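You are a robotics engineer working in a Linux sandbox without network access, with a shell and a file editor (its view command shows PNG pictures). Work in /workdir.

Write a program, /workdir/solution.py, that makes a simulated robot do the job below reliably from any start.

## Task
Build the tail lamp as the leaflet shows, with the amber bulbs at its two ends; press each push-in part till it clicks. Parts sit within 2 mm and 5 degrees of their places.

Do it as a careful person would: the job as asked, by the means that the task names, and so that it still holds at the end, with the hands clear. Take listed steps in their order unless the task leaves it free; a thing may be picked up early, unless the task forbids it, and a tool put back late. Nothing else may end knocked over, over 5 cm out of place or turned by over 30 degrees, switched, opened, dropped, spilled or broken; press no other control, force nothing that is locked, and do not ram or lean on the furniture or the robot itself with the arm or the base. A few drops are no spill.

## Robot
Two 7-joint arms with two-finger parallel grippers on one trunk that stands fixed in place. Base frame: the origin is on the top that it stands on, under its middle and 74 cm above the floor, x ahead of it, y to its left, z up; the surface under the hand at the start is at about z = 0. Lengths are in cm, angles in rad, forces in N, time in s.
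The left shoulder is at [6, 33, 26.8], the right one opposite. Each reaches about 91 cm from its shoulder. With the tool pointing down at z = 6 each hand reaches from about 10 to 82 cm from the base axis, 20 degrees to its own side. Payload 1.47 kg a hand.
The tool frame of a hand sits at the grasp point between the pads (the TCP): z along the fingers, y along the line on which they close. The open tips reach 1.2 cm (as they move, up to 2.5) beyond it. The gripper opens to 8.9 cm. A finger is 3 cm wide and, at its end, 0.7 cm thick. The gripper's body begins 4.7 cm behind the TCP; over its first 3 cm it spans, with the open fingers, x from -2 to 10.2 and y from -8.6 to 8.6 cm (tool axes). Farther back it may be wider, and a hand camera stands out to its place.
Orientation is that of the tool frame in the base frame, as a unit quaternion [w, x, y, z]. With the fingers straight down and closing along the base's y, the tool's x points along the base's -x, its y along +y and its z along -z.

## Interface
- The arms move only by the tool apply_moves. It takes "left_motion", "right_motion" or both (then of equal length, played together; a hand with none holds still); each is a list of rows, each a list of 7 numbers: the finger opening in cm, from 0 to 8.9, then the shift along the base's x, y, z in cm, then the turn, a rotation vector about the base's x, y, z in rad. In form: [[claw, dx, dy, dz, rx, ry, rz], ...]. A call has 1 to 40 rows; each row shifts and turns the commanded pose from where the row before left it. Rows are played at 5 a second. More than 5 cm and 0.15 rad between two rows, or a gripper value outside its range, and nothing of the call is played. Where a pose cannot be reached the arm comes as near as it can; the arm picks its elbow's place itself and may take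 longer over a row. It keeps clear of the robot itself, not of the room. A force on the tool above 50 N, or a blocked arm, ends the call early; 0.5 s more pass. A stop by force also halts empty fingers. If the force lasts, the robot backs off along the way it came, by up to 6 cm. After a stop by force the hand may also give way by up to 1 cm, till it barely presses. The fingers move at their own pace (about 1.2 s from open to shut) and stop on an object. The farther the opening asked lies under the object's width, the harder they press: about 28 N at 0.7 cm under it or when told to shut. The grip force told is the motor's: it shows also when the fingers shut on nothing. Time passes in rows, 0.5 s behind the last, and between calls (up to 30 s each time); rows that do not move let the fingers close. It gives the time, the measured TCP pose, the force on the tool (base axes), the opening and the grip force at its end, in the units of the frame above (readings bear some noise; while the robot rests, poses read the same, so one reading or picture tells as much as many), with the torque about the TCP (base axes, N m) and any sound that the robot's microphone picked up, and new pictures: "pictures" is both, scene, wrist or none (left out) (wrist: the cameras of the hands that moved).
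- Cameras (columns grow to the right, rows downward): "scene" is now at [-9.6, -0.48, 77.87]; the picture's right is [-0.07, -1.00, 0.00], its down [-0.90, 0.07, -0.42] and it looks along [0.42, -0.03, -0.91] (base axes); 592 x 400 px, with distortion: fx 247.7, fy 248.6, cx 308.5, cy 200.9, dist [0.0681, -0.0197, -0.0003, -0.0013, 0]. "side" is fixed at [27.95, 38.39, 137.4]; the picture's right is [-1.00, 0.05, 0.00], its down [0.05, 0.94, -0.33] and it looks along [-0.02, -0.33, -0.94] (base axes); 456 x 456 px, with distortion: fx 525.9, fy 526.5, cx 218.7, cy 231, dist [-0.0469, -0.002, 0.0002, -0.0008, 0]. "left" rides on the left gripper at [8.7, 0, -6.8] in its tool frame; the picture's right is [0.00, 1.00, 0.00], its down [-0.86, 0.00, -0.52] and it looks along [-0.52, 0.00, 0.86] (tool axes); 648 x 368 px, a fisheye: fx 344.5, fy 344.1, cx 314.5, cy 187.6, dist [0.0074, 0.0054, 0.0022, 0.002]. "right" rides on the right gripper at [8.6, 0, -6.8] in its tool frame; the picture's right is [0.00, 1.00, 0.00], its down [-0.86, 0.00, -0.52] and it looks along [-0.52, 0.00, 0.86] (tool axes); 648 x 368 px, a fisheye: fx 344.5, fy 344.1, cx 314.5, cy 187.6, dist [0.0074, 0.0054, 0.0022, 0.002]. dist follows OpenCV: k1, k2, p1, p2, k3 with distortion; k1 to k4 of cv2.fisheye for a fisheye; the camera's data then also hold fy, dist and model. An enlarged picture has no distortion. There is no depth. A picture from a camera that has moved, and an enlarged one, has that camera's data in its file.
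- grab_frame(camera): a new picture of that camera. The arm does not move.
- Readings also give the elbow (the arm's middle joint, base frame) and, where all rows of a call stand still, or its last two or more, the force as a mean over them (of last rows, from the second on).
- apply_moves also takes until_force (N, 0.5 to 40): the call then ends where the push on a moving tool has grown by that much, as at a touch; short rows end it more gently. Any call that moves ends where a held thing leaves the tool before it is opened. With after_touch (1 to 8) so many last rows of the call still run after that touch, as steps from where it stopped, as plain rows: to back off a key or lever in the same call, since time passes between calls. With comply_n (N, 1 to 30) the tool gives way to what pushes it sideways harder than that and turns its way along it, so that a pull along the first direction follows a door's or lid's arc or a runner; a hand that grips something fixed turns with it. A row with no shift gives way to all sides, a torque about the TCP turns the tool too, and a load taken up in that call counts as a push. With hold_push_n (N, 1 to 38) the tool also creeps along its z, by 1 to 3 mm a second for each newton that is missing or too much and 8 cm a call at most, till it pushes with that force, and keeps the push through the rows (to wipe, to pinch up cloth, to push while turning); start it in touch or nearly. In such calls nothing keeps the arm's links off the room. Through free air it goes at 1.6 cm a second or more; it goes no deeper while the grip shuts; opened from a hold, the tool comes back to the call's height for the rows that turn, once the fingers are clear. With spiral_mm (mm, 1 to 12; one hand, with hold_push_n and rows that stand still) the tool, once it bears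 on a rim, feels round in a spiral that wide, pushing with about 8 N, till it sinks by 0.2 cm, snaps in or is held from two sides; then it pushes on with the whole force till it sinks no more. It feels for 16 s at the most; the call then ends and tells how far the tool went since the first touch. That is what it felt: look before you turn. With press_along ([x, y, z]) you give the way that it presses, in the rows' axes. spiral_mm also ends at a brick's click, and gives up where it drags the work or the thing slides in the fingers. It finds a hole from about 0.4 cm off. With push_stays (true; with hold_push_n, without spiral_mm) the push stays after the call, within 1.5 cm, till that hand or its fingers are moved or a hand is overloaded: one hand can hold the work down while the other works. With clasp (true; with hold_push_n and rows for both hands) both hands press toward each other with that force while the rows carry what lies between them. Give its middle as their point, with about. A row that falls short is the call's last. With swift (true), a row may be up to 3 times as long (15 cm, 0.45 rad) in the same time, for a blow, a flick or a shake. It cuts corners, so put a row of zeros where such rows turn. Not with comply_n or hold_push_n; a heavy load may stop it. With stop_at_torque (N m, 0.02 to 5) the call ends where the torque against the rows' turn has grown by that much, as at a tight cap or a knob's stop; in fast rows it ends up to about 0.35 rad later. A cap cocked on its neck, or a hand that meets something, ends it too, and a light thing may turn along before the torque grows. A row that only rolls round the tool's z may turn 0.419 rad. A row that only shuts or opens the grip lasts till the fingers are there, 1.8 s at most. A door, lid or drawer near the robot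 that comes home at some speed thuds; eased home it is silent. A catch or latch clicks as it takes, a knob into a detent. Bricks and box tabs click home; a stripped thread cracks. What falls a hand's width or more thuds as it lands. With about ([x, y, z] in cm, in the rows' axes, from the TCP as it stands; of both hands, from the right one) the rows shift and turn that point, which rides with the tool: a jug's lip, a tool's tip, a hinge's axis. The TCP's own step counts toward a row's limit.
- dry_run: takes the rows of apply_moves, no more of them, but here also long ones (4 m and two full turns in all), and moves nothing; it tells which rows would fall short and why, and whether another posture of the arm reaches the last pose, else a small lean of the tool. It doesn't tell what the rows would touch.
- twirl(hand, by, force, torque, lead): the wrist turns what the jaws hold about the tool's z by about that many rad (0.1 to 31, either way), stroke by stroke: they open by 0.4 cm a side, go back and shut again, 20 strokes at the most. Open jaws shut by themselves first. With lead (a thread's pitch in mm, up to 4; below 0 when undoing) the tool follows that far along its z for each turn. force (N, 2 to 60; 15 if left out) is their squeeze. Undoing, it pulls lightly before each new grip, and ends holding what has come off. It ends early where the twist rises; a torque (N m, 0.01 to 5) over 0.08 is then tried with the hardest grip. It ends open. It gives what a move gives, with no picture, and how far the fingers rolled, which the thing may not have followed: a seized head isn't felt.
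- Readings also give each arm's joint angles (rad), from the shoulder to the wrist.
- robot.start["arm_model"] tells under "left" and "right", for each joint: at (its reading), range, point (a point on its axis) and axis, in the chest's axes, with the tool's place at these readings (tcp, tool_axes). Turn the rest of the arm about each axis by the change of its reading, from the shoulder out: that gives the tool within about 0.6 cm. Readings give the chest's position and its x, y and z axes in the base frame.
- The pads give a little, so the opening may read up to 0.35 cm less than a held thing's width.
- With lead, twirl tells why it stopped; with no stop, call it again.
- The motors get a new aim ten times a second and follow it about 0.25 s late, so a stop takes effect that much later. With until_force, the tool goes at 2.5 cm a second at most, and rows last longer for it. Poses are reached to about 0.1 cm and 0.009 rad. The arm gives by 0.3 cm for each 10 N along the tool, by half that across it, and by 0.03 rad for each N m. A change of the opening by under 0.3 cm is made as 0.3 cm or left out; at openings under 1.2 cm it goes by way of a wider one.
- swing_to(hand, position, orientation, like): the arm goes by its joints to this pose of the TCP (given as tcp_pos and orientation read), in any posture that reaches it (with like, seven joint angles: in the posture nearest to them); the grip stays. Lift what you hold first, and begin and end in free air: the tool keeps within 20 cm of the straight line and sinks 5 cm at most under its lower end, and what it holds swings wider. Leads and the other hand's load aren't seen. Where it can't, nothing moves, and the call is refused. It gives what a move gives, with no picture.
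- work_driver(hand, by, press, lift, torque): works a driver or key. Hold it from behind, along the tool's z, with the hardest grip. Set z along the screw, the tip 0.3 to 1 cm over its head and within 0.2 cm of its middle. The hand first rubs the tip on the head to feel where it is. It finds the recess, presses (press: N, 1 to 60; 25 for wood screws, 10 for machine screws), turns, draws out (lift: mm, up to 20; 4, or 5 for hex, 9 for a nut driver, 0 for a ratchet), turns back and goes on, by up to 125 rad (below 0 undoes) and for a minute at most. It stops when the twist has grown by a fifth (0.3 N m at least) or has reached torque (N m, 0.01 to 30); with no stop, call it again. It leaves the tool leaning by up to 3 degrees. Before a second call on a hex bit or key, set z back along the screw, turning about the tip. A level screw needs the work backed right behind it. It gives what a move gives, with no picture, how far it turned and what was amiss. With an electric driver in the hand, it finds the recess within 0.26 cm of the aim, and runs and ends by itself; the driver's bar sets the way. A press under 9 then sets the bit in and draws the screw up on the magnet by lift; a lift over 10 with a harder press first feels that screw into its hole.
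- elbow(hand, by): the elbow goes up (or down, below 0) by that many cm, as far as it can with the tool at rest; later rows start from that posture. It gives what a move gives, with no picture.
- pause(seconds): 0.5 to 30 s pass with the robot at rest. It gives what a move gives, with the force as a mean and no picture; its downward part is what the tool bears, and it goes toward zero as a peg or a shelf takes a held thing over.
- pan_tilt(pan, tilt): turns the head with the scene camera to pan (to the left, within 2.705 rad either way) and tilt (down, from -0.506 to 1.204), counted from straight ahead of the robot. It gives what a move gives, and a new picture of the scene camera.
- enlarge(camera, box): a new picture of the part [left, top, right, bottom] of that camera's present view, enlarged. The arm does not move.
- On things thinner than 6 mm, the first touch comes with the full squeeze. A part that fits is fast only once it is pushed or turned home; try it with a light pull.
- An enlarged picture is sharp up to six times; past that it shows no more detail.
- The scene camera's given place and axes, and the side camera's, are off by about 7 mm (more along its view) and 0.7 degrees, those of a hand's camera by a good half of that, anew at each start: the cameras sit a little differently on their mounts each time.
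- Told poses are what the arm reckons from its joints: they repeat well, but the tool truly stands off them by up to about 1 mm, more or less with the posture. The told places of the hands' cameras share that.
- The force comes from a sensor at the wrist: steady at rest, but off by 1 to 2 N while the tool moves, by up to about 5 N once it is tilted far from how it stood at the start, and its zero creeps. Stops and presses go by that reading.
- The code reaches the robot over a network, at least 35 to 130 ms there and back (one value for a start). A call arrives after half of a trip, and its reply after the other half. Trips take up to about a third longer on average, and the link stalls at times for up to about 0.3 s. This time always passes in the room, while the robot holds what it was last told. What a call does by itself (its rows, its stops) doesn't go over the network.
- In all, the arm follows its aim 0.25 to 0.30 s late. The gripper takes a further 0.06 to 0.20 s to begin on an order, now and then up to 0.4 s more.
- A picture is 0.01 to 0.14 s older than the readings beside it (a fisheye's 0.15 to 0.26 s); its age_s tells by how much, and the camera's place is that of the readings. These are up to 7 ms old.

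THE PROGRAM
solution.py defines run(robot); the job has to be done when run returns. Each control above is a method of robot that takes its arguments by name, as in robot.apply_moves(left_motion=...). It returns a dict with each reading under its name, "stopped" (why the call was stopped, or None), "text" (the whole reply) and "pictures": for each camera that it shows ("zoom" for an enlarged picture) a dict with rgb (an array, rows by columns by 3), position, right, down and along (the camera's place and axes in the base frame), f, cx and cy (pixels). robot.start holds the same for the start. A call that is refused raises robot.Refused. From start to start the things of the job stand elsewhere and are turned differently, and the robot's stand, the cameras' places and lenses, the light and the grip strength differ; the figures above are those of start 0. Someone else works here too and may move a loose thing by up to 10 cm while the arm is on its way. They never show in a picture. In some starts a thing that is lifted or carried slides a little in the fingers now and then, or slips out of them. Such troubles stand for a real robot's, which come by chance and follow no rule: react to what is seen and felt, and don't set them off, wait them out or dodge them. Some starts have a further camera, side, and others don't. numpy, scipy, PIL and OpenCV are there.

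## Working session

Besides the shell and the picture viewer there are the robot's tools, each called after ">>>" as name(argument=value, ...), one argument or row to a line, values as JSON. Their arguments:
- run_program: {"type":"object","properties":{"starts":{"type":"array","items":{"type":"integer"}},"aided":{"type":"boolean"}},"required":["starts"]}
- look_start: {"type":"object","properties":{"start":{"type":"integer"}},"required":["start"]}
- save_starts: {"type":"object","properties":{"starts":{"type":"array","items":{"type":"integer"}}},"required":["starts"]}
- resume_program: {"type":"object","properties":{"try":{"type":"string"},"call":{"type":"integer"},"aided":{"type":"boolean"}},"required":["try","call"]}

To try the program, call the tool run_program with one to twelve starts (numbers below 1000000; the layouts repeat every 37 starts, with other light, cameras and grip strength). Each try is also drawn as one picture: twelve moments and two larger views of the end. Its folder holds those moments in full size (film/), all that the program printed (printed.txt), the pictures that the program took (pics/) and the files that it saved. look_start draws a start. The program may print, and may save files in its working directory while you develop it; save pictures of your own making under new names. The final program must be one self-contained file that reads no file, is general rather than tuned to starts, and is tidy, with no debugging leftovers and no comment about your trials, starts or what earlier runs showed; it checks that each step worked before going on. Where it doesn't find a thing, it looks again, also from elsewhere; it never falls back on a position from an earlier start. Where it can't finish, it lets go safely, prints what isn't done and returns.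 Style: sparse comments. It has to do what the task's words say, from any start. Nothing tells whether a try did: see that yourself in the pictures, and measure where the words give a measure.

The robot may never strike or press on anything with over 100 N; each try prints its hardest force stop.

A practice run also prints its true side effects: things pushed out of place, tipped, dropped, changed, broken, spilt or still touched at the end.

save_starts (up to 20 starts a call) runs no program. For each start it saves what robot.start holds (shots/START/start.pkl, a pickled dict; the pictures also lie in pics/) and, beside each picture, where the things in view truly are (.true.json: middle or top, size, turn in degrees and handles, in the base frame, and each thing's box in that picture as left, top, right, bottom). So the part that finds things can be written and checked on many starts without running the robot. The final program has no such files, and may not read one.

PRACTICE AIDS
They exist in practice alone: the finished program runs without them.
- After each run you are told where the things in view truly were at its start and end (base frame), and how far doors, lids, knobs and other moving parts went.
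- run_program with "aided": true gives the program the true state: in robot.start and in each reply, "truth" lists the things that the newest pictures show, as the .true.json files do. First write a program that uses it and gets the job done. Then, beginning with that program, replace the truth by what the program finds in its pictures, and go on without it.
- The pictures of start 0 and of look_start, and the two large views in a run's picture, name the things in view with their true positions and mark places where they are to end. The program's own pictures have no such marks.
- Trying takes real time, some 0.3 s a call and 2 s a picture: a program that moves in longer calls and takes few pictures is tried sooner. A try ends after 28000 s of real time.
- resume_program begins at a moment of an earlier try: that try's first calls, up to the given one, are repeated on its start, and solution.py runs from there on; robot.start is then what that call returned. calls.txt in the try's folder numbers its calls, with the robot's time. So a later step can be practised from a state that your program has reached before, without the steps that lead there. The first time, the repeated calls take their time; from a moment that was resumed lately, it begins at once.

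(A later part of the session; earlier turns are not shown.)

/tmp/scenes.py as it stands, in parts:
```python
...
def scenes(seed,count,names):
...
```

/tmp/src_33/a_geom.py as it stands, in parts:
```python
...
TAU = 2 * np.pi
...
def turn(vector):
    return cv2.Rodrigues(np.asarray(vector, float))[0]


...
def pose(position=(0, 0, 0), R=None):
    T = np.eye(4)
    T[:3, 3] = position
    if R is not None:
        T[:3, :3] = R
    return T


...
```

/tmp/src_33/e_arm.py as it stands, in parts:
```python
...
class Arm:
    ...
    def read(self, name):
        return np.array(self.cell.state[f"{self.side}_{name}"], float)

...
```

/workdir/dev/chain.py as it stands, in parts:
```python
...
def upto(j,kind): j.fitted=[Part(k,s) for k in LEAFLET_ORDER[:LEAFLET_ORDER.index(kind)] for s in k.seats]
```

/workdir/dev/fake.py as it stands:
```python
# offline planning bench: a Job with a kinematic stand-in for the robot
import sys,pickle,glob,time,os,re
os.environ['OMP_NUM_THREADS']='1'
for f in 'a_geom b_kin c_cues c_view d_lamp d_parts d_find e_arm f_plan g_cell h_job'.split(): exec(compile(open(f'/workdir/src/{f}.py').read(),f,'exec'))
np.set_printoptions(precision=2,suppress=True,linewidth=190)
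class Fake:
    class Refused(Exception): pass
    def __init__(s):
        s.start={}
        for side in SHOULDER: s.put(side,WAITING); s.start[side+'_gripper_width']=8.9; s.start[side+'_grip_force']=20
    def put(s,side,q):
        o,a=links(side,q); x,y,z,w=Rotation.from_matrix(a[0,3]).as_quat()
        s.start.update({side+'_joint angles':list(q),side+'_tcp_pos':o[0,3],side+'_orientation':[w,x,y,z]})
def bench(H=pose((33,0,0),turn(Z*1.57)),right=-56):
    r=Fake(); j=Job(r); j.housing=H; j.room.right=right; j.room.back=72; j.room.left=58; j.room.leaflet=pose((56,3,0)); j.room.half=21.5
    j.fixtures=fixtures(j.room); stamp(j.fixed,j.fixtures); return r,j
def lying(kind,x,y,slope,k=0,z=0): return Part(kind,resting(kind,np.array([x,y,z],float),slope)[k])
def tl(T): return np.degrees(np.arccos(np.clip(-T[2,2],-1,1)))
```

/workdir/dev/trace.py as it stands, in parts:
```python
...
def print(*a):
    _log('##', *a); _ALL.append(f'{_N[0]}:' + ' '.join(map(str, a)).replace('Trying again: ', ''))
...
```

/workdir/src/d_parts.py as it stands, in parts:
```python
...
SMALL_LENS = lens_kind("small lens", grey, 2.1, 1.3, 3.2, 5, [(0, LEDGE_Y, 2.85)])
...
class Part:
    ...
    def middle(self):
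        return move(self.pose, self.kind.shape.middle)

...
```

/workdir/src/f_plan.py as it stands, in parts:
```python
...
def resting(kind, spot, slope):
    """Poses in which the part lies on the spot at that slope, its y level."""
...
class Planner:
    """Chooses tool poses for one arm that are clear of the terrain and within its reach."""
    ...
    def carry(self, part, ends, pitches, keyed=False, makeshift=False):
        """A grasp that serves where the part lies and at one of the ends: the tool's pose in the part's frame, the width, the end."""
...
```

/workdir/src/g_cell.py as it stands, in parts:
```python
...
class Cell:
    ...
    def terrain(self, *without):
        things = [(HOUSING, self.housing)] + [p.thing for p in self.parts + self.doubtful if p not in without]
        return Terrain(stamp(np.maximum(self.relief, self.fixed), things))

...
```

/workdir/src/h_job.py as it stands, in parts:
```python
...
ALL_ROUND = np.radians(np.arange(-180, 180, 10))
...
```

```bash
cd /workdir; sed -n 1,60p runs/035_start192/log.txt | cut -c1-220; ls runs/035_start192; cat src/d_parts.py
```

```text
  1 swing r   -> [ 26.   -32.99  54.34] t0 F[-0.2 -0.9 -0.1] w8.87 g0   
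  2 swing l   -> [26.09 33.01 54.31] t0 F[ 0.3  0.2 -0.2] w8.87 g0   
  5 swing r   -> [20.04  4.2  21.04] t0 F[-0.4  0.1  0.3] w8.87 g0   
  8 swing r   -> [28.82  6.48 21.03] t0 F[-0.3 -0.6 -0.1] w8.87 g0   
  11 swing r   -> [31.07 -2.19 21.07] t0 F[ 0.2 -0.1  0.4] w8.87 g0   
  14 swing r   -> [22.44 -4.51 21.06] t0 F[ 0.  -0.4  0.3] w8.87 g0   
< calibrate [V2 V3 V4 V5] {[25.6  1.   0. ] t0 y163} 8.87 = [{[-0.14  0.05  0.09] t0 y0} {[25.92  1.16 -0.  ] t0 y161}] [-0.14  0.05  0.09  0.    0.    0.  ] agree [np.float64(0.78), np.float64(0.64), np.float64(0.71), n
  17 swing r   -> [ 26.09 -33.06  54.26] t0 F[-0.2 -0.6 -0.1] w8.87 g0   
  18 swing l   -> [20.4  -2.02 21.03] t0 F[0.  0.  0.1] w8.87 g0   
  21 swing l   -> [29.1  -4.37 21.  ] t0 F[-0.1  0.  -0.4] w8.87 g0   
  24 swing l   -> [31.41  4.39 21.04] t0 F[-0.1 -0.2  0.1] w8.87 g0   
  27 swing l   -> [22.77  6.71 21.03] t0 F[0.1 0.  0.3] w8.87 g0   
< calibrate [V6 V7 V8 V9] {[25.92  1.16 -0.  ] t0 y161} 8.87 = [{[ 0.3  -0.05 -0.06] t0 y0} {[25.9   1.26 -0.  ] t0 y161}] [ 0.3  -0.05 -0.06 -0.   -0.    0.  ] agree [np.float64(0.8), np.float64(0.79), np.float64(0.75),
> survey [ 33. -29.   1.] 40 [indicator lens red lens small lens round reflector relay]
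  30 swing l   -> [26.07 33.03 54.32] t0 F[ 0.1  0.4 -0.5] w8.87 g0   
  31 swing r   -> [ 26.94 -39.46  28.47] t0 F[-0.3 -0.5  0. ] w8.87 g0   
  34 swing r   -> [ 43.45 -34.98  28.45] t0 F[-0.3 -0.2  0.1] w8.87 g0   
  37 swing r   -> [ 38.98 -18.57  28.45] t0 F[-0.3 -0.6 -0.2] w8.87 g0   
  40 swing r   -> [ 22.56 -23.01  28.43] t0 F[-0.5 -0.9 -0.4] w8.87 g0   
< find [V10 V11 V12 V13] red lens = [<red lens [ 41.4  -24.09   3.05] t0 y99 s0.46>] 0.66/0.57 2.1s
< find [V10 V11 V12 V13] relay = [<relay [ 47.45 -35.37   3.02] t0 y-0 s0.56> <relay [ 16.76 -28.49   2.26] t62 y-15 s0.15>] 0.63/0.70 0.27/0.29 1.8s
< find [V10 V11 V12 V13] round reflector = [<round reflector [ 17.44 -28.32   1.27] t56 y-7 s0.53> <round reflector [ 22.29 -35.37   1.78] t3 y-0 s0.52>] 0.56/0.71 0.70/0.62 2.1s
< find [V10 V11 V12 V13] indicator lens = [<indicator lens [ 27.39 -21.38   3.09] t1 y138 s0.47> <indicator lens [ 33.22 -35.75   3.13] t1 y25 s0.47> <indicator lens [ 47.33 -22.62   6.97] t8 y100 s0.17> <indicator lens 
< find [V10 V11 V12 V13] small lens = [<small lens [ 40.45 -41.93   1.25] t90 y162 s0.65> <small lens [ 45.65 -22.01   6.4 ] t92 y99 s0.18> <small lens [ 46.69 -26.22   5.78] t85 y99 s0.13>] 0.55/0.87 0.24/0.37 0.22/0.27
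< survey  = None 
   <red lens [ 41.4  -24.09   3.05] t0 y99 s0.46>
   <relay [ 47.45 -35.37   3.02] t0 y-0 s0.56>
   <round reflector [ 17.44 -28.32   1.27] t56 y-7 s0.53>
   <round reflector [ 22.29 -35.37   1.78] t3 y-0 s0.52>
   <indicator lens [ 27.39 -21.38   3.09] t1 y138 s0.47>
   <indicator lens [ 33.22 -35.75   3.13] t1 y25 s0.47>
   <small lens [ 40.45 -41.93   1.25] t90 y162 s0.65>
   doubtful  16.1s
> survey [33. 31.  1.] 40 [reflector cup amber bulb clear bulb small bulb grommet]
  43 swing r   -> [ 26.07 -33.01  54.34] t0 F[-0.4 -0.4  0. ] w8.87 g0   
  44 swing l   -> [26.97 41.39 28.42] t0 F[ 0.  -0.2  0. ] w8.87 g0   
  47 swing l   -> [43.48 37.06 28.45] t0 F[-0.3  0.1  0. ] w8.87 g0   
  50 swing l   -> [39.03 20.52 28.41] t0 F[0. 0. 0.] w8.87 g0   
  53 swing l   -> [22.54 24.97 28.47] t0 F[0.2 0.1 0. ] w8.87 g0   
< find [V14 V15 V16 V17] amber bulb = [<amber bulb [28.79 28.64  2.96] t2 y-0 s0.66> <amber bulb [33.09 22.91  2.77] t2 y0 s0.61>] 0.70/0.79 0.68/0.74 2.3s
< find [V14 V15 V16 V17] reflector cup = [<reflector cup [44.5  23.92  1.83] t2 y0 s0.59> <reflector cup [47.66 32.03  1.47] t26 y1 s0.59> <reflector cup [33.6  40.24  1.81] t2 y0 s0.58> <reflector cup [35.79 31.13  1.88
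< find [V14 V15 V16 V17] steel collar = [<steel collar [17.89 27.75  1.11] t1 y-0 s0.68> <steel collar [19.64 18.97  0.63] t77 y2 s0.61>] 0.69/0.82 0.67/0.74 1.5s
< find [V14 V15 V16 V17] grommet = [<grommet [25.32 47.    0.84] t8 y-0 s0.54> <grommet [21.15 41.74  1.79] t5 y0 s0.47> <grommet [23.33 32.91  1.  ] t57 y-2 s0.27> <grommet [23.19 37.96  1.05] t55 y-10 s0.26> <grommet [
< find [V14 V15 V16 V17] clear bulb = [<clear bulb [28.78 33.64  3.01] t0 y-0 s0.62> <clear bulb [26.3  41.04  2.79] t1 y0 s0.57> <clear bulb [51.3  57.17  3.56] t88 y-2 s0.17> <clear bulb [37.29 21.7   1.6 ] t142 y166 s
< find [V14 V15 V16 V17] small bulb = [<small bulb [38.27 21.52  2.1 ] t2 y0 s0.53> <small bulb [46.56 32.41  3.88] t58 y3 s0.20>] 0.40/0.83 0.23/0.42 0.8s
< survey  = None 
   <red lens [ 41.4  -24.09   3.05] t0 y99 s0.46>
   <relay [ 47.45 -35.37   3.02] t0 y-0 s0.56>
   <round reflector [ 17.44 -28.32   1.27] t56 y-7 s0.53>
   <round reflector [ 22.29 -35.37   1.78] t3 y-0 s0.52>
   <indicator lens [ 27.39 -21.38   3.09] t1 y138 s0.47>
   <indicator lens [ 33.22 -35.75   3.13] t1 y25 s0.47>
   <small lens [ 40.45 -41.93   1.25] t90 y162 s0.65>
   <amber bulb [28.79 28.64  2.96] t2 y-0 s0.66>
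   <amber bulb [33.09 22.91  2.77] t2 y0 s0.61>
   <reflector cup [44.5  23.92  1.83] t2 y0 s0.59>
   <reflector cup [47.66 32.03  1.47] t26 y1 s0.59>
   <reflector cup [33.6  40.24  1.81] t2 y0 s0.58>
   <reflector cup [35.79 31.13  1.88] t3 y0 s0.52>
   <steel collar [17.89 27.75  1.11] t1 y-0 s0.68>
calls.txt
film
film.png
log.pkl
log.txt
pics
printed.txt
solution.py
swings.pkl


# ---------------------------------------------------------------- the parts (origin: the middle of the foot; z up when fitted)

class Kind:
    """One sort of part.

    colours and marks are shapes, each with the cue that it shows: the first find the part, the second tell
    its twins apart (poses with one outline). body is what the fingers take: half sizes along x and y (one
    radius if round), bottom and top; stem is the same for one that stands on its head, and end the half size of
    the ends of one that may be taken between them. entry is the height of the foot where it meets the mouth of its seat. rests are the slopes at which it may be put down, and flips
    the poses upside down that look much like it. pitch is the best lean of the fingers to its axis, slant the
    greatest (in degrees) with which it is fitted, bite the least depth of a grasp, and force what it takes to click."""

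    def __init__(self, name, side, shape, colours, body, seats, entry, marks=(), twins=(), rests=(0,),
                 squeeze=0.8, pitch=0.0, slant=50, force=30, stem=None, end=None, flips=(), bite=0.3):
        self.name, self.side, self.shape, self.colours, self.marks, self.twins = name, side, shape, colours, list(marks), twins
        self.half, self.low, self.top = np.resize(body[:-2], 2), body[-2], body[-1]
        self.round, self.stem, self.end, self.flips, self.bite = len(body) == 3, stem, end, flips, bite
        self.seats, self.depth = [pose(seat) for seat in seats], entry - seats[0][2]
        self.rests, self.squeeze, self.pitch, self.slant, self.force = rests, squeeze, pitch, slant, force
        self.height = shape.corners[:, 2].max()
        self.looks = colours + [(shape, None)]
        self.swell = 0.012 / self.half.min()


def spins(n):
    return [pose(R=turn(Z * yaw)) for yaw in np.arange(n) * TAU / 2 / n]


def cup_kind():
    bowl, rim = lathe((1.5, 0), (2.4, 0.9), (2.4, 1.8)), lathe((2.4, 1.77), (2.4, 1.8))
    shape = Shape([bowl], [ring(2.4, 1.8), ring(2.27, 1.8), ring(1.27, 0.3)], clear=1)
    return Kind("reflector cup", "left", shape, [(Shape([bowl]), grey), (Shape([rim], hidden=[bowl - 0.05 * Z]), grey)],
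                (2.4, 0.9, 1.8), [(x, 0, FLOOR) for x in SOCKETS], 3.8, rests=(0, 0.7, 1.25, 1.7))


def bulb_kind(name, cue, wedge, r, top, filament, seats, entry):
    neck = wedge[2]
    dome = [(r * np.cos(a), top - r * (1 - np.sin(a))) for a in np.linspace(0, 1.5, 7)]
    bulb, base = lathe((0.81 * r, neck), (r, neck + 0.43 * r), *dome, n=32), block(*wedge[:2], 0, neck, r=0.04)
    (x0, z0), (x1, z1), (_, z2) = filament
    thread = wire([(x0, 0, z0), (x1, 0, z1), (0, 0, z2), (-x1, 0, z1), (-x0, 0, z0)], 0.021)
    stub = lathe((wedge[0] * 0.7, 0), (wedge[0] * 0.7, neck), n=12)
    colours = [(Shape([bulb, stub] if cue is glass else [bulb]), cue)]
    marks = [(Shape([base], [oblong(*wedge, r=0.04)], clear=1), None), (Shape(thread, clear=4), shade)]
    return Kind(name, "left", Shape([bulb], hidden=[base], clear=2), colours, (r, neck + 0.43 * r, top - 0.87 * r),
                seats, entry, marks, spins(36), (0, TAU / 4), slant=10, force=21, end=0.25, flips=[pose(Z * (neck + top), DOWN)])


def lens_kind(name, cue, hx, hy, top, ribs, seats):
    r = 0.27
    box = np.vstack([oblong(hx, hy, 0, r=0.5)] + [oblong(hx - inset, hy - inset, top - r + r * np.sin(a), r=0.5 - inset)
                                                  for a in np.linspace(0, TAU / 4, 4) for inset in [r - r * np.cos(a)]])
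    bars = [block(0.15, hy - 0.55, top - 0.4, top - 0.3, x) for x in (np.arange(ribs) - (ribs - 1) / 2) * 0.6]
    size, middle = np.array([hx, hy, top / 2]), pose((0, 0, top / 2))
    turns = [R for R in Rotation.create_group("O").as_matrix() if np.abs(np.abs(R) @ size - size).max() < 0.35]
    twins = [middle @ pose(R=R) @ inv(middle) for R in turns if R[:, 0].sum() > 0]
    return Kind(name, "right", Shape([box]), [(Shape([box]), cue)], (hx, hy, 0.2, top - 0.4), seats, RIM,
                [(Shape(bars, clear=ribs), light)], twins, rests=(0, TAU / 4))


def reflector_kind():
    pin, disc = lathe((0.3, 0), (0.35, 0.1), (0.35, 1.0), n=16), lathe((1.59, 1.0), (1.59, 1.77))
    face = lathe((1.5, 1.77), (1.5, 1.81), (0.7, 1.94))
    colours = [(Shape([face], hidden=[disc, pin]), red), (Shape([disc, pin], hidden=[face]), black)]
    return Kind("round reflector", "right", Shape([disc, face, pin]), colours, (1.59, 1.0, 1.77),
                [(s * PIN_X, LEDGE_Y, 1.8) for s in (-1, 1)], FLOOR, rests=(0.65, 1.25, 1.7))


def stud_kind(name, cue, stem, neck, head, top, bore, bevel, foot, entry, **handling):
    solids = [lathe((head - bevel, neck), (head, neck + bevel), (head, top - bevel), (head - bevel, top), n=32),
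              lathe((stem - 0.06, 0), (stem, 0.08), (stem, neck), n=24)]
    shape = Shape(solids, [ring(head - bevel, top), ring(bore, top - bevel / 2), ring(bore, 0)])
    return Kind(name, "left", shape, [(Shape(solids), cue)], (head, neck + bevel, top - bevel),
                [(s * TAB_X, 0, foot) for s in (-1, 1)], entry, stem=([stem], 0.05, neck - 0.12), end=0.8 * stem, **handling)


def relay_kind():
    base, can = lathe((1.43, 1.02), (1.43, 1.52)), lathe((1.385, 1.52), (1.385, 4.07), (1.235, 4.22))
    blades = [block(0.05, 0.3, 0, 1.02, x) for x in (-0.6, 0.6)]
    colours = [(Shape([can], hidden=[base]), blue), (Shape([base], hidden=[can]), black)]
    return Kind("relay", "right", Shape([can, base], [ring(1.235, 4.22), ring(1.43, 1.02)], blades), colours, (1.39, 1.52, 4.07),
                [(0, RELAY_Y, 2.38)], 3.29, [(Shape(blades, hidden=[base, can]), brass)], spins(36), (0, TAU / 4),
                pitch=-0.55, slant=30)


LARGE = ((0.66, 0.2, 0.9), 0.98, 3.8, ((0.19, 0.9), (0.39, 2.48), (0, 2.62)))
SMALL = ((0.41, 0.11, 0.7), 0.56, 2.5, ((0.11, 0.7), (0.22, 1.68), (0, 1.78)))
CUP, REFLECTOR, RELAY = cup_kind(), reflector_kind(), relay_kind()
AMBER = bulb_kind("amber bulb", amber, *LARGE, [(x, 0, 2.9) for x in SOCKETS[::3]], 3.8)
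CLEAR = bulb_kind("clear bulb", glass, *LARGE, [(x, 0, 2.9) for x in SOCKETS[1:3]], 3.8)
SMALL_BULB = bulb_kind("small bulb", glass, *SMALL, [(0, LEDGE_Y, 2.9)], 3.6)
INDICATOR = lens_kind("indicator lens", grey, 2.9, 2.9, 4.5, 8, [(x, 0, 2.85) for x in SOCKETS[::3]])
RED_LENS = lens_kind("red lens", red, 5.7, 2.9, 4.5, 17, [(0, 0, 2.85)])
SMALL_LENS = lens_kind("small lens", grey, 2.1, 1.3, 3.2, 5, [(0, LEDGE_Y, 2.85)])
GROMMET = stud_kind("grommet", black, 0.66, 0.93, 1.1, 1.85, 0.43, 0.13, 1.45, TAB_TOP, rests=(0, 1.17, 1.75), squeeze=0.45, bite=0.5)
COLLAR = stud_kind("steel collar", zinc, 0.4, 1.7, 0.8, 2.21, 0.28, 0.02, 1.6, 3.3, rests=(0, 1.33, 1.85))
COLLAR_STEM = Shape([COLLAR.shape.solids[1].corners], hidden=[COLLAR.shape.solids[0].corners])
BULBS = (AMBER, CLEAR, SMALL_BULB)
LEAFLET_ORDER = (CUP, *BULBS, INDICATOR, RED_LENS, SMALL_LENS, REFLECTOR, GROMMET, COLLAR, RELAY)
PLAINEST_FIRST = (RED_LENS, RELAY, AMBER, CUP, REFLECTOR, COLLAR, GROMMET, INDICATOR, SMALL_LENS, CLEAR, SMALL_BULB)


class Part:
    def __init__(self, kind, T, score=1.0):
        self.kind, self.pose, self.score = kind, T, score
        self.tries, self.pressed, self.sheathed = 0, False, False

    @property
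    def middle(self):
        return move(self.pose, self.kind.shape.middle)

    @property
    def top(self):
        return (self.kind.shape.corners @ self.pose[2, :3]).max() + self.pose[2, 3]

    @property
    def yaw(self):
        """Of a held part: the turn about its axis that brings the fingers' line onto y."""
        return np.arctan2(self.pose[1, 0], self.pose[1, 1])

    @property
    def thing(self):
        return self.kind.shape, self.pose

    def overlaps(self, other):
        return any(s.depth(move(inv(a.pose), b.middle[None]))[0] > -0.6 * min(b.kind.half.min(), 1.0)
                   for a, b in ((self, other), (other, self)) for s in a.kind.shape.solids)
```

```bash
cd /workdir; python dev/lv.py 35 192:90,91,92,93,94,95 c=3 s=0.8 crop=12 2>&1 | tail -3
```

```text
(no output)
```

View /workdir/pics/m.png

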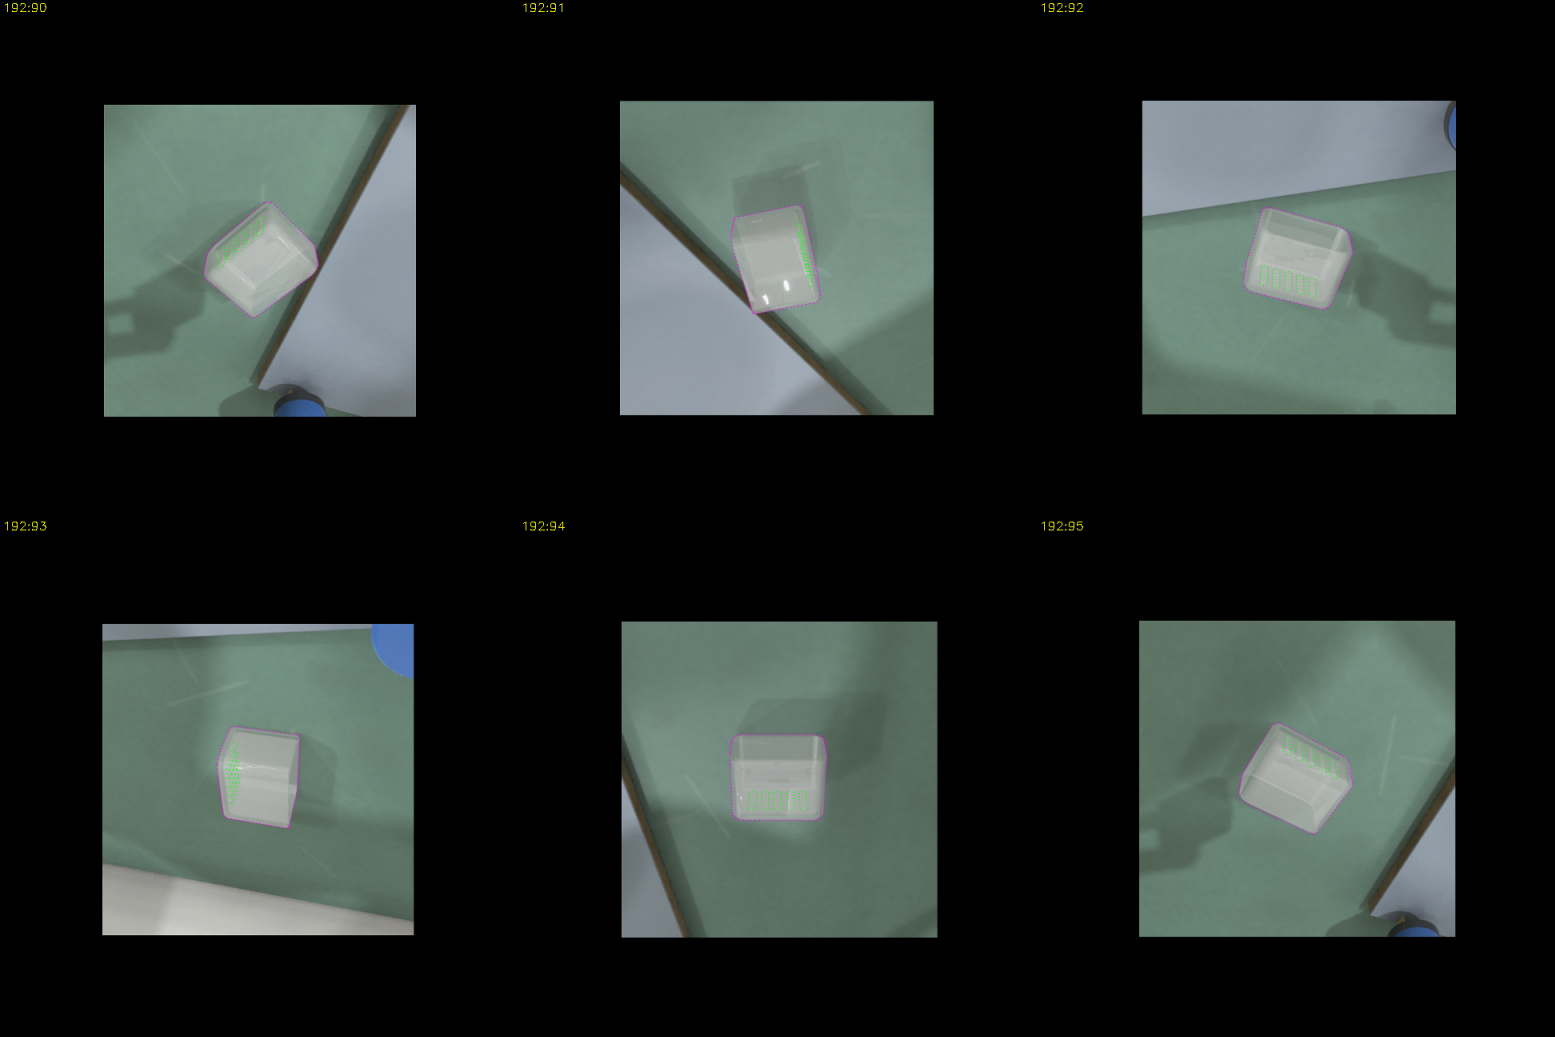

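```bash
cd /workdir; sed -n 489,700p runs/035_start192/log.txt | grep -v "^< direct" | cut -c1-200 | head -120; cat /tmp/scenes.py; cat dev/chain.py
```

```text
> work_on small lens {[ 0.   -5.3   2.85] t0 y0}
> inspect <small lens [ 40.45 -41.93   1.25] t90 y162 s0.65>
  396 apply r [0. 0. 0.]  -> [25.57  1.31 11.33] t1 F[-0.7 -0.7  0.1] w8.87 g0   
  397 swing r   -> [ 38.19 -43.23  13.15] t0 F[-0.6 -0.8  0.3] w8.87 g0   
  400 swing r   -> [ 42.73 -43.18  13.17] t0 F[-1.  -0.4  0.3] w8.87 g0   
  403 swing r   -> [ 40.4  -39.27  13.12] t0 F[-0.7 -0.5  0. ] w8.87 g0   
< find [V90 V91 V92] small lens = [<small lens [ 40.39 -42.     1.34] t90 y163 s0.72>] 0.60/0.93 0.5s
< best_twin [V90 V91 V92] = 0.17  0.3s
< inspect  = [right [V90 V91 V92]] <small lens [ 40.39 -42.     1.34] t90 y163 s0.65> 1.1s
> standing_out <small lens [ 40.39 -42.     1.34] t90 y163 s0.65> {[ 0.   -5.3   2.85] t0 y0} [V90 V91 V92]
> restage right <small lens [ 40.39 -42.     1.34] t90 y163 s0.65> {[ 0.   -5.3   2.85] t0 y0}
> pick right <small lens [ 40.39 -42.     1.34] t90 y163 s0.65> {[-0.   -1.48  1.5 ] t90 y-90} 4.20
  406 apply r [0. 0. 0.]  -> [ 40.43 -39.31  13.12] t0 F[-0.8 -0.5 -0.2] w4.87 g0   
  407 swing r   -> [ 40.43 -41.93  11.14] t0 F[-0.7 -0.8  0.1] w4.87 g0   
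  408 apply r [-0.02  0.01 -8.36] until_force=3.5 -> [ 40.41 -41.91   2.8 ] t0 F[-0.3 -0.7  0.2] w4.87 g0   
  409 apply r [0. 0. 0.]  -> [ 40.41 -41.91   2.81] t0 F[-0.3 -0.8  0.6] w4.19 g22   
  410 apply r [0.   0.   8.63]  -> [ 40.45 -41.92  11.43] t0 F[-1.  -0.8  0.1] w4.19 g22   
> set_down right {[ 42.1  -46.05   3.58] t180 y-0}
  411 swing r   -> [ 42.08 -46.03  11.43] t0 F[-0.6 -0.8 -0.1] w4.19 g22   
  412 apply r [ 0.    0.   -8.45] until_force=3.5 -> [ 42.07 -46.08   2.95] t0 F[-0.6 -0.9  0. ] w4.19 g23   
  413 apply r [0. 0. 0.]  -> [ 42.08 -46.09   2.95] t0 F[-0.7 -0.6  0.2] w5.21 g0   
  414 apply r [0.   0.   8.17]  -> [ 42.08 -46.04  11.09] t0 F[-0.8 -0.6  0.2] w5.21 g0   
< restage  = True  26.8s
< work_on  = False  28.7s
> work_on small lens {[ 0.   -5.3   2.85] t0 y0}
> inspect <small lens [ 42.   -46.09   1.48] t90 y90 s1.00>
  415 apply r [0. 0. 0.]  -> [ 42.08 -46.04  11.08] t0 F[-0.7 -0.4  0.1] w8.87 g0   
  416 swing r   -> [ 44.91 -38.47  12.74] t23 F[-0.7 -0.7 -0.1] w8.87 g0   
  419 swing r   -> [ 44.62 -46.13  13.38] t0 F[-0.7 -1.1  0.2] w8.87 g0   
  422 swing r   -> [ 45.79 -45.09  18.36] t2 F[-0.8 -0.6  0.1] w8.87 g0   
  423 swing r   -> [ 39.7  -47.38  13.38] t0 F[-0.7 -0.8  0.3] w8.87 g0   
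< find [V93 V94 V95] small lens = [<small lens [ 42.06 -46.05   1.33] t90 y90 s0.68>] 0.53/0.93 0.5s
< best_twin [V93 V94 V95] = 0.10  0.3s
< inspect  = [right [V93 V94 V95]] <small lens [ 42.06 -46.05   1.33] t90 y90 s1.00> 1.2s
> standing_out <small lens [ 42.06 -46.05   1.33] t90 y90 s1.00> {[ 0.   -5.3   2.85] t0 y0} [V93 V94 V95]
> restage right <small lens [ 42.06 -46.05   1.33] t90 y90 s1.00> {[ 0.   -5.3   2.85] t0 y0}
> pick right <small lens [ 42.06 -46.05   1.33] t90 y90 s1.00> {[-0.   -1.48  1.5 ] t90 y-90} 4.20
  426 apply r [0. 0. 0.]  -> [ 39.71 -47.33  13.31] t0 F[-0.5 -0.8  0.3] w4.87 g0   
  427 swing r   -> [ 41.72 -46.14  17.08] t0 F[-0.5 -0.7  0.2] w4.87 g0   
  428 swing r   -> [ 42.43 -45.82  16.5 ] t0 F[-0.6 -0.7  0.1] w4.87 g0   
  429 swing r   -> [ 42.22 -46.04  11.19] t0 F[-0.5 -1.1 -0.1] w4.87 g0   
  430 apply r [-0.   -0.01 -8.35] until_force=3.5 -> [ 42.16 -46.04   2.75] t0 F[-0.7 -0.8  0.3] w4.87 g0   
  431 apply r [0. 0. 0.]  -> [ 42.16 -46.04   2.77] t0 F[-0.8 -0.8  0.6] w4.19 g22   
  432 apply r [0.  0.  8.6]  -> [ 42.2  -46.02  11.44] t0 F[-0.7 -0.7 -0.1] w4.19 g22   
> set_down right {[ 42.1  -46.05   3.58] t180 y-0}
  433 swing r   -> [ 42.11 -46.02  11.44] t0 F[-0.8 -0.5 -0.4] w4.19 g22   
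  434 apply r [ 0.   -0.   -8.42] until_force=3.5 -> [ 42.08 -46.05   2.85] t0 F[-0.4 -0.9  0. ] w4.19 g22   
  435 apply r [0. 0. 0.]  -> [ 42.08 -46.05   2.84] t0 F[-0.4 -0.7  0.3] w5.21 g0   
  436 apply r [0.   0.   8.17]  -> [ 42.07 -46.01  11.06] t0 F[ 0.  -0.7  0.1] w5.21 g0   
< restage  = True  16.0s
< work_on  = False  17.8s
> work_on small lens {[ 0.   -5.3   2.85] t0 y0}
> inspect <small lens [ 41.97 -46.06   1.4 ] t90 y90 s1.00>
  437 apply r [0. 0. 0.]  -> [ 42.08 -46.01  11.05] t0 F[-0.4 -0.6  0.2] w8.87 g0   
  438 swing r   -> [ 44.9  -38.32  12.72] t23 F[-0.3 -0.6 -0.3] w8.87 g0   
  441 swing r   -> [ 44.63 -46.13  13.3 ] t0 F[-0.6 -0.5  0.1] w8.87 g0   
  444 swing r   -> [ 45.81 -45.13  18.33] t2 F[-0.7 -0.6  0.2] w8.87 g0   
  445 swing r   -> [ 39.66 -47.37  13.3 ] t0 F[-0.4 -1.1  0.2] w8.87 g0   
< find [V96 V97 V98] small lens = [<small lens [ 41.94 -46.09   1.31] t90 y91 s0.69>] 0.54/0.93 0.7s
< best_twin [V96 V97 V98] = 0.10  0.3s
< inspect  = [right [V96 V97 V98]] <small lens [ 41.94 -46.09   1.31] t90 y91 s1.00> 1.4s
> standing_out <small lens [ 41.94 -46.09   1.31] t90 y91 s1.00> {[ 0.   -5.3   2.85] t0 y0} [V96 V97 V98]
> restage right <small lens [ 41.94 -46.09   1.31] t90 y91 s1.00> {[ 0.   -5.3   2.85] t0 y0}
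> pick right <small lens [ 41.94 -46.09   1.31] t90 y91 s1.00> {[-0.   -1.48  1.5 ] t90 y90} 4.20
  448 apply r [0. 0. 0.]  -> [ 39.71 -47.35  13.31] t0 F[-0.2 -1.   0. ] w4.87 g0   
  449 swing r   -> [ 42.01 -46.04  11.19] t0 F[-0.5 -0.7  0.3] w4.87 g0   
  450 apply r [ 0.   -0.01 -8.39] until_force=3.5 -> [ 42.03 -46.08   2.77] t0 F[-0.6 -0.7  0.1] w4.87 g0   
  451 apply r [0. 0. 0.]  -> [ 42.02 -46.08   2.77] t0 F[-0.8 -0.7  0.2] w4.19 g21   
  452 apply r [0.   0.   8.64]  -> [ 41.99 -46.05  11.46] t0 F[-0.7 -0.6  0.2] w4.19 g21   
> set_down right {[ 42.1  -46.05   3.58] t180 y180}
  453 swing r   -> [ 42.1  -46.06  11.44] t0 F[-0.9 -0.6  0.2] w4.19 g21   
  454 apply r [ 0.    0.   -8.43] until_force=3.5 -> [ 42.09 -46.07   2.87] t0 F[-0.4 -0.3  0.1] w4.19 g22   
  455 apply r [0. 0. 0.]  -> [ 42.09 -46.07   2.87] t0 F[-0.3 -0.4  0.2] w5.21 g0   
  456 apply r [0.   0.   8.17]  -> [ 42.06 -46.01  11.07] t0 F[-0.3 -0.8  0. ] w5.21 g0   
< restage  = True  56.6s
< work_on  = False  58.5s
> work_on small lens {[ 0.   -5.3   2.85] t0 y0}
> inspect <small lens [ 42.01 -46.08   1.41] t90 y90 s1.00>
  457 apply r [0. 0. 0.]  -> [ 42.06 -46.01  11.06] t0 F[-0.2 -0.8  0.1] w8.87 g0   
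  458 swing r   -> [ 39.36 -46.13  13.26] t0 F[-0.1 -0.8 -0.2] w8.87 g0   
  461 swing r   -> [ 44.87 -46.02  18.26] t1 F[-0.1 -0.8 -0.1] w8.87 g0   
  462 swing r   -> [ 44.25 -47.35  13.28] t0 F[-0.6 -0.3  0. ] w8.87 g0   
  465 swing r   -> [ 46.44 -39.28  12.1 ] t23 F[-0.5 -0.5  0. ] w8.87 g0   
< find [V99 V100 V101] small lens = [<small lens [ 42.03 -46.11   1.33] t90 y90 s0.67>] 0.53/0.92 0.5s
< best_twin [V99 V100 V101] = 0.18  0.2s
< inspect  = [right [V99 V100 V101]] <small lens [ 42.03 -46.11   1.33] t90 y90 s1.00> 1.1s
> standing_out <small lens [ 42.03 -46.11   1.33] t90 y90 s1.00> {[ 0.   -5.3   2.85] t0 y0} [V99 V100 V101]
> restage right <small lens [ 42.03 -46.11   1.33] t90 y90 s1.00> {[ 0.   -5.3   2.85] t0 y0}
> pick right <small lens [ 42.03 -46.11   1.33] t90 y90 s1.00> {[-0.   -1.48  1.5 ] t90 y90} 4.20
  468 apply r [0. 0. 0.]  -> [ 46.44 -39.3   12.08] t23 F[-0.3 -0.6  0. ] w4.87 g0   
  469 swing r   -> [ 47.84 -42.99  16.5 ] t9 F[-0.2 -0.4  0.2] w4.87 g0   
  470 swing r   -> [ 42.05 -46.03  11.18] t0 F[-0.6 -0.2 -0.2] w4.87 g0   
  471 apply r [ 0.   -0.02 -8.38] until_force=3.5 -> [ 42.12 -46.09   2.67] t0 F[-0.2 -0.7  0. ] w4.87 g0   
  472 apply r [0. 0. 0.]  -> [ 42.12 -46.09   2.66] t0 F[-0.3 -0.7  0.2] w3.41 g0   
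  473 apply r [0. 0. 0.]  -> [ 42.12 -46.09   2.66] t0 F[-0.2 -0.7  0.1] w4.87 g0   
## Trying again: the fingers missed the small lens.
  474 apply r [0.   0.   8.38]  -> [ 42.1  -46.04  11.09] t0 F[ 0.  -0.4  0.1] w4.87 g0   
> survey [ 42.03 -46.11   1.  ] 30
  475 apply r [0. 0. 0.]  -> [ 42.11 -46.05  11.07] t0 F[ 0.1 -0.3  0.1] w8.87 g0   
  476 swing r   -> [ 35.13 -46.1   19.85] t0 F[ 0.1 -0.5  0.2] w8.87 g0   
  479 swing r   -> [ 43.17 -45.61  21.08] t23 F[ 0.1 -0.7  0.3] w8.87 g0   
  482 swing r   -> [ 48.84 -46.16  19.86] t0 F[-0.2 -0.6  0. ] w8.87 g0   
  485 swing r   -> [ 42.05 -39.29  19.84] t0 F[ 0.  -0.9  0.6] w8.87 g0   
< find [V102 V103 V104 V105] small lens = [<small lens [ 50.35 -49.71   1.28] t90 y91 s0.66> <small lens [ 24.08 -40.39   2.09] t17 y5 s0.21>] 0.49/0.94 0.26/0.42 2.7s
< survey  = None 
   <relay [ 47.45 -35.37   3.02] t0 y-0 s0.56>
   <round reflector [ 17.44 -28.32   1.27] t56 y-7 s0.53>
   <round reflector [ 22.29 -35.37   1.78] t3 y-0 s0.52>
   <steel collar [17.89 27.75  1.11] t1 y-0 s0.68>
   <steel collar [19.64 18.97  0.63] t77 y2 s0.61>
   <grommet [25.32 47.    0.84] t8 y-0 s0.54>
   <grommet [21.07 41.74  1.73] t1 y0 s0.47>
   <small lens [ 50.35 -49.71   1.28] t90 y91 s0.66>
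   doubtful <reflector cup [51.42 57.16  3.71] t138 y-0 s0.32> 3.4s
> work_on small lens {[ 0.   -5.3   2.85] t0 y0}
> inspect <small lens [ 50.35 -49.71   1.28] t90 y91 s0.66>
  488 swing r   -> [ 50.36 -47.09  13.07] t0 F[-0.6 -0.4  0.1] w8.87 g0   
  491 swing r   -> [ 56.56 -47.3   13.61] t23 F[-0.6 -0.7 -0.4] w8.87 g0   
  494 swing r   -> [ 43.93 -48.46  12.49] t17 F[ 0.3 -0.7  0.1] w8.87 g0   
< find [V106 V107 V108] small lens = [<small lens [ 50.35 -49.7    1.31] t90 y91 s0.68>] 0.51/0.96 0.8s
exec(open('/tmp/tray.py').read())
NAMES=dict(s=(SMALL_BULB,[TAU/4]),a=(AMBER,[TAU/4]),c=(COLLAR,[1.33]),g=(GROMMET,[1.17,np.pi]),r=(RELAY,[TAU/4]),f=(REFLECTOR,[.65,np.pi]))
def scenes(seed,count,names):
  rng=np.random.default_rng(seed); n=0
  while n<count:
    kind,slopes=NAMES[rng.choice(list(names))]
    r,j=bench(pose((rng.uniform(25,41),rng.uniform(-6,6),0),turn(Z*rng.uniform(-3.14,3.14)))); upto(j,kind)
    j.room.leaflet=pose((j.housing[0,3]+rng.uniform(19,24),3,0)); j.fixtures=fixtures(j.room); j.fixed[:]=0; stamp(j.fixed,j.fixtures)
    j.relief=np.roll(r3,int(rng.uniform(-5,3)/STEP),1).copy(); dx=rng.uniform(-5,3)
    stamp(j.relief,[(Shape([block(10,11,0,.9,41+dx,-32)]),pose())])
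    others=[]
    if LEAFLET_ORDER.index(kind)<4: others=[Part(RED_LENS,pose((46+dx,-27,.9),turn(Z*1.57))),Part(INDICATOR,pose((36+dx,-26,.9))),Part(INDICATOR,pose((37+dx,-37,.9))),Part(SMALL_LENS,pose((46+dx,-40,.9)))]
    s=1 if kind.side=='left' else -1
    x,y=rng.uniform(18,55),s*rng.uniform(12,48)
    z=float(sample(j.relief,cell_of([[x,y]]))[0])
    p=lying(kind,0,0,rng.choice(slopes),0,z); p.pose=pose((x,y,0),turn(Z*rng.uniform(0,TAU)))@p.pose; j.loose=others
    c=move(p.pose,pts(kind))
    if z>1 or (c[:,2]-sample(j.terrain().heights,cell_of(c))).min()<-.05: continue
    n+=1; seat=kind.seats[rng.integers(len(kind.seats))]; yield j,p,seat,others
# offline: plan chains with routes on a kinematic stand-in
exec(open('/workdir/dev/fake.py').read())
def fkT(side,q):
    o,a=links(side,q); return poses(a[:,3],o[:,3])
def track(side,q,T):
    for _ in range(60):
        Ts=fkT(side,q+np.vstack([np.zeros(7),1e-4*np.eye(7)]))
        e=np.r_[T[:3,3]-Ts[0,:3,3],10*rotvec(T[:3,:3]@Ts[0,:3,:3].T)]
        if norm(e)<.02: break
        J=np.array([np.r_[t[:3,3]-Ts[0,:3,3],10*rotvec(t[:3,:3]@Ts[0,:3,:3].T)] for t in Ts[1:]]).T/1e-4
        q=q+np.linalg.pinv(J)@(e*min(1,1.5/norm(e)))
    return q
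WID=[0]; WORST=[9]
def _swing(a,q):
    if q is None: raise Trouble('a pose is out of reach')
    a.route(q); a.cell.robot.put(a.side,q)
def _rows(a,rows,**o):
    T=a.tool; q=a.joints
    for row in rows:
        T=pose(T[:3,3]+row[:3],turn(row[3:])@T[:3,:3]); q=track(a.side,q,T)
        w=a.claw; f=np.array([(0,s*(w/2+out),fingertip(w)-back) for s in(-1,1) for out,back in((-0.2,0.9),(0.05,1.9))])
        WORST[0]=min(WORST[0],gap_to_robot(balls(links(a.side,q),GUARD),GUARD[:,4]).min(),gap_to_robot(move(T,f),1).min())
    a.cell.robot.put(a.side,q); a.cell.state[a.side+'_gripper_width']=max(a.claw,WID[0]); return {'stopped':None}
Arm.swing,Arm.rows=_swing,_rows; Fake.dry_run=lambda s,**k:{'text':''}
_shove=Job.shove
def shove(j,arm,part):
    terrain=j.terrain(); arm,plan=j.choose(arm,j.terrain(part),lambda pl:pl.shove(part,terrain))
    if plan: j.use(arm).rise(); arm.claw=0; arm.hover(plan[0]); part.pose=shifted(part.pose,.7*plan[1]); INFO.append(' top' if plan[2] else ' side')
    return bool(plan)
Job.shove=shove
_pick=Job.pick; INFO=[]
def pick(j,arm,part,g,w): WID[0]=w; INFO.append(f' {arm.side[0]}{tl(part.pose@g):.0f}'); _pick(j,arm,part,g,w)
Job.pick=pick
_sd=Job.set_down
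def sd(j,arm,T): INFO.append(f'/{tl(T):.0f}'); _sd(j,arm,T); j.loose[-1].pose=shifted(j.loose[-1].pose,.6*Z); p=j.loose[-1]; INFO.append(f'>{p.middle[:2].round()}t{np.degrees(tilt(p.pose)):.0f}')
Job.set_down=sd
def trychain(j,part,seat,others=(),quiet=False):
    j.loose=[*others,part];t=time.time();INFO[:]=[f'{part.kind.name} {part.middle.round(1)} t{np.degrees(tilt(part.pose)):.0f} y{np.degrees(np.arctan2(part.pose[1,2],part.pose[0,2])):.0f}:']; WORST[0]=9; ok=False
    for a in j.arms.values(): a.part,a.shunned=None,[]; j.robot.put(a.side,WAITING)
    for n in range(7):
        part.tries+=1
        try:
            arms=j.arms_for(part.middle,part.kind.side); a=j.use(arms[0]); a.claw=OPEN
            st=Planner(a,j.terrain(part)).viewpoints(part.middle,19+part.kind.shape.radius,3)
            if st: a.swing(st[-1])
            arm,plan=j.choose(a,j.terrain(part),lambda pl:pl.direct(part,j.housing@seat))
            if plan: j.pick(arm,part,*plan[:2]); arm.hover(plan[2]@plan[0]); INFO.append(' DIRECT'); ok=True; break
            if not j.restage(arm,part,seat):
                m=part.middle; WID[0]=0
                if not j.shove(arm,part): INFO.append(' NONE');break
                INFO.append(f' shove{(part.middle-m)[:2].round(1)}')
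            part=j.loose[-1]
        except Trouble as e:
            INFO.append(f' !{e}')
            if any(a.part for a in j.arms.values()): break
            for a in j.arms.values(): a.shunned,a.goal=a.shunned+[a.goal]*(a.goal is not None),None
    if not quiet or not ok or any('!' in x for x in INFO) or WORST[0]<.1: print(''.join(INFO),'gap %.1f %.0fs'%(WORST[0],time.time()-t),flush=True)
    return ok
def upto(j,kind): j.fitted=[Part(k,s) for k in LEAFLET_ORDER[:LEAFLET_ORDER.index(kind)] for s in k.seats]
```

```bash
cd /workdir; cat /tmp/tray.py | head -30; cat dev/fake.py | head -60; cat > /tmp/t20.py <<'E'
exec(open('/tmp/scenes.py').read())
r,j=bench(pose((25.9,1.26,0),turn(Z*np.radians(161)))); upto(j,SMALL_LENS)
k=SMALL_LENS
for yaw in (0,90,180,270):
  for R in (turn(X*TAU/4),turn(Y*TAU/4)):
    R=turn(Z*np.radians(yaw))@R
    c=(k.shape.corners-k.shape.middle)@R.T
    T=pose(np.array([42,-40,-c[:,2].min()])-R@k.shape.middle,R); p=Part(k,T); j.loose=[p]
    pl=Planner(j.arms['right'],j.terrain(p)); t=time.time()
    plan=pl.carry(p,resting(k,np.array([35.,-30,0]),0),ALL_ROUND)
    print(yaw,R[:,2].round(),p.middle.round(1),plan and (round(plan[0],2),round(tl(T@plan[1])),round(tl(plan[3]@plan[1])),plan[2]),round(time.time()-t,1))
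E
python /tmp/t20.py
```

```text
exec(open('/workdir/dev/chain.py').read())
relief,r2,r3=pickle.load(open('/tmp/rel130.pkl','rb'))
r3[patch_of(np.array([30,30]),np.array([32,34]))[0]]=.9
r3[patch_of(np.array([24.3,26]),np.array([26,30]))[0]]=.9
POSTS=[(33.85,y,.72,1.2,2.05) for y in (23.7,28.7,33.7,38.7)]+[(27.85,y,.72,.72,2.8) for y in (23.7,28.7)]+[(27.9,y,1.0,1.0,2.0) for y in (33.65,38.65)]+[(40.85,23.7,.6,.95,1.85)]
true=np.minimum(r3,.9); stamp(true,[(Shape([block(a,b,0,h,x,y)]),pose()) for x,y,a,b,h in POSTS]+[(Shape([lathe((.9,0),(.9,1.3),x=40.8,y=y)]),pose()) for y in (31.2,38.2)])
def pts(kind):
    c=np.vstack([s.corners for s in kind.shape.solids]); rng=np.random.default_rng(0)
    out=[c]
    for s in kind.shape.solids:
        i=rng.integers(0,len(s.corners),(2,300)); out.append((s.corners[i[0]]+s.corners[i[1]])/2)
    return np.vstack(out)
def free(part,P):
    p=move(part.pose,P); return (p[:,2]-sample(true,cell_of(p))).min()>-0.03
def cases(kind,slope,n,seed=0):
    rng=np.random.default_rng(seed); P=pts(kind); out=[]
    while len(out)<n:
        part=lying(kind,0,0,slope,0,.9); part.pose=pose((rng.uniform(25,38),rng.uniform(21.5,41),0),turn(Z*rng.uniform(0,TAU)))@part.pose
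        if not free(part,P): continue
        if rng.random()<.6:
            way=unit(np.cross(part.pose[:3,2],Z))*rng.choice((-1,1))
            for _ in range(40):
                q=Part(kind,shifted(part.pose,.1*way))
                if not free(q,P): break
                part=q
            if part.middle[0]<24.5 or part.middle[1]>41.5 or part.middle[1]<21: continue
        out.append(part)
    return out
def takeable(part,terr,endwise,gap=.7):
    for turns,width,styles,costs in grasps(part,ALL_ROUND,endwise):
# offline planning bench: a Job with a kinematic stand-in for the robot
import sys,pickle,glob,time,os,re
os.environ['OMP_NUM_THREADS']='1'
for f in 'a_geom b_kin c_cues c_view d_lamp d_parts d_find e_arm f_plan g_cell h_job'.split(): exec(compile(open(f'/workdir/src/{f}.py').read(),f,'exec'))
np.set_printoptions(precision=2,suppress=True,linewidth=190)
class Fake:
    class Refused(Exception): pass
    def __init__(s):
        s.start={}
        for side in SHOULDER: s.put(side,WAITING); s.start[side+'_gripper_width']=8.9; s.start[side+'_grip_force']=20
    def put(s,side,q):
        o,a=links(side,q); x,y,z,w=Rotation.from_matrix(a[0,3]).as_quat()
        s.start.update({side+'_joint angles':list(q),side+'_tcp_pos':o[0,3],side+'_orientation':[w,x,y,z]})
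def bench(H=pose((33,0,0),turn(Z*1.57)),right=-56):
    r=Fake(); j=Job(r); j.housing=H; j.room.right=right; j.room.back=72; j.room.left=58; j.room.leaflet=pose((56,3,0)); j.room.half=21.5
    j.fixtures=fixtures(j.room); stamp(j.fixed,j.fixtures); return r,j
def lying(kind,x,y,slope,k=0,z=0): return Part(kind,resting(kind,np.array([x,y,z],float),slope)[k])
def tl(T): return np.degrees(np.arccos(np.clip(-T[2,2],-1,1)))
0 [ 0. -1.  0.] [ 42.  -40.    1.3] None 0.7
0 [1. 0. 0.] [ 42.  -40.    2.1] (np.float64(1.82), 50, 40, np.float64(2.6)) 0.4
90 [ 1. -0.  0.] [ 42.  -40.    1.3] (np.float64(1.94), 50, 40, np.float64(4.2)) 0.2
90 [0. 1. 0.] [ 42.  -40.    2.1] (np.float64(1.66), 60, 30, np.float64(2.6)) 0.2
180 [0. 1. 0.] [ 42.  -40.    1.3] (np.float64(1.99), 60, 30, np.float64(4.2)) 0.2
180 [-1.  0.  0.] [ 42.  -40.    2.1] None 0.9
270 [-1.  0.  0.] [ 42.  -40.    1.3] None 0.6
270 [-0. -1.  0.] [ 42.  -40.    2.1] None 1.4
```

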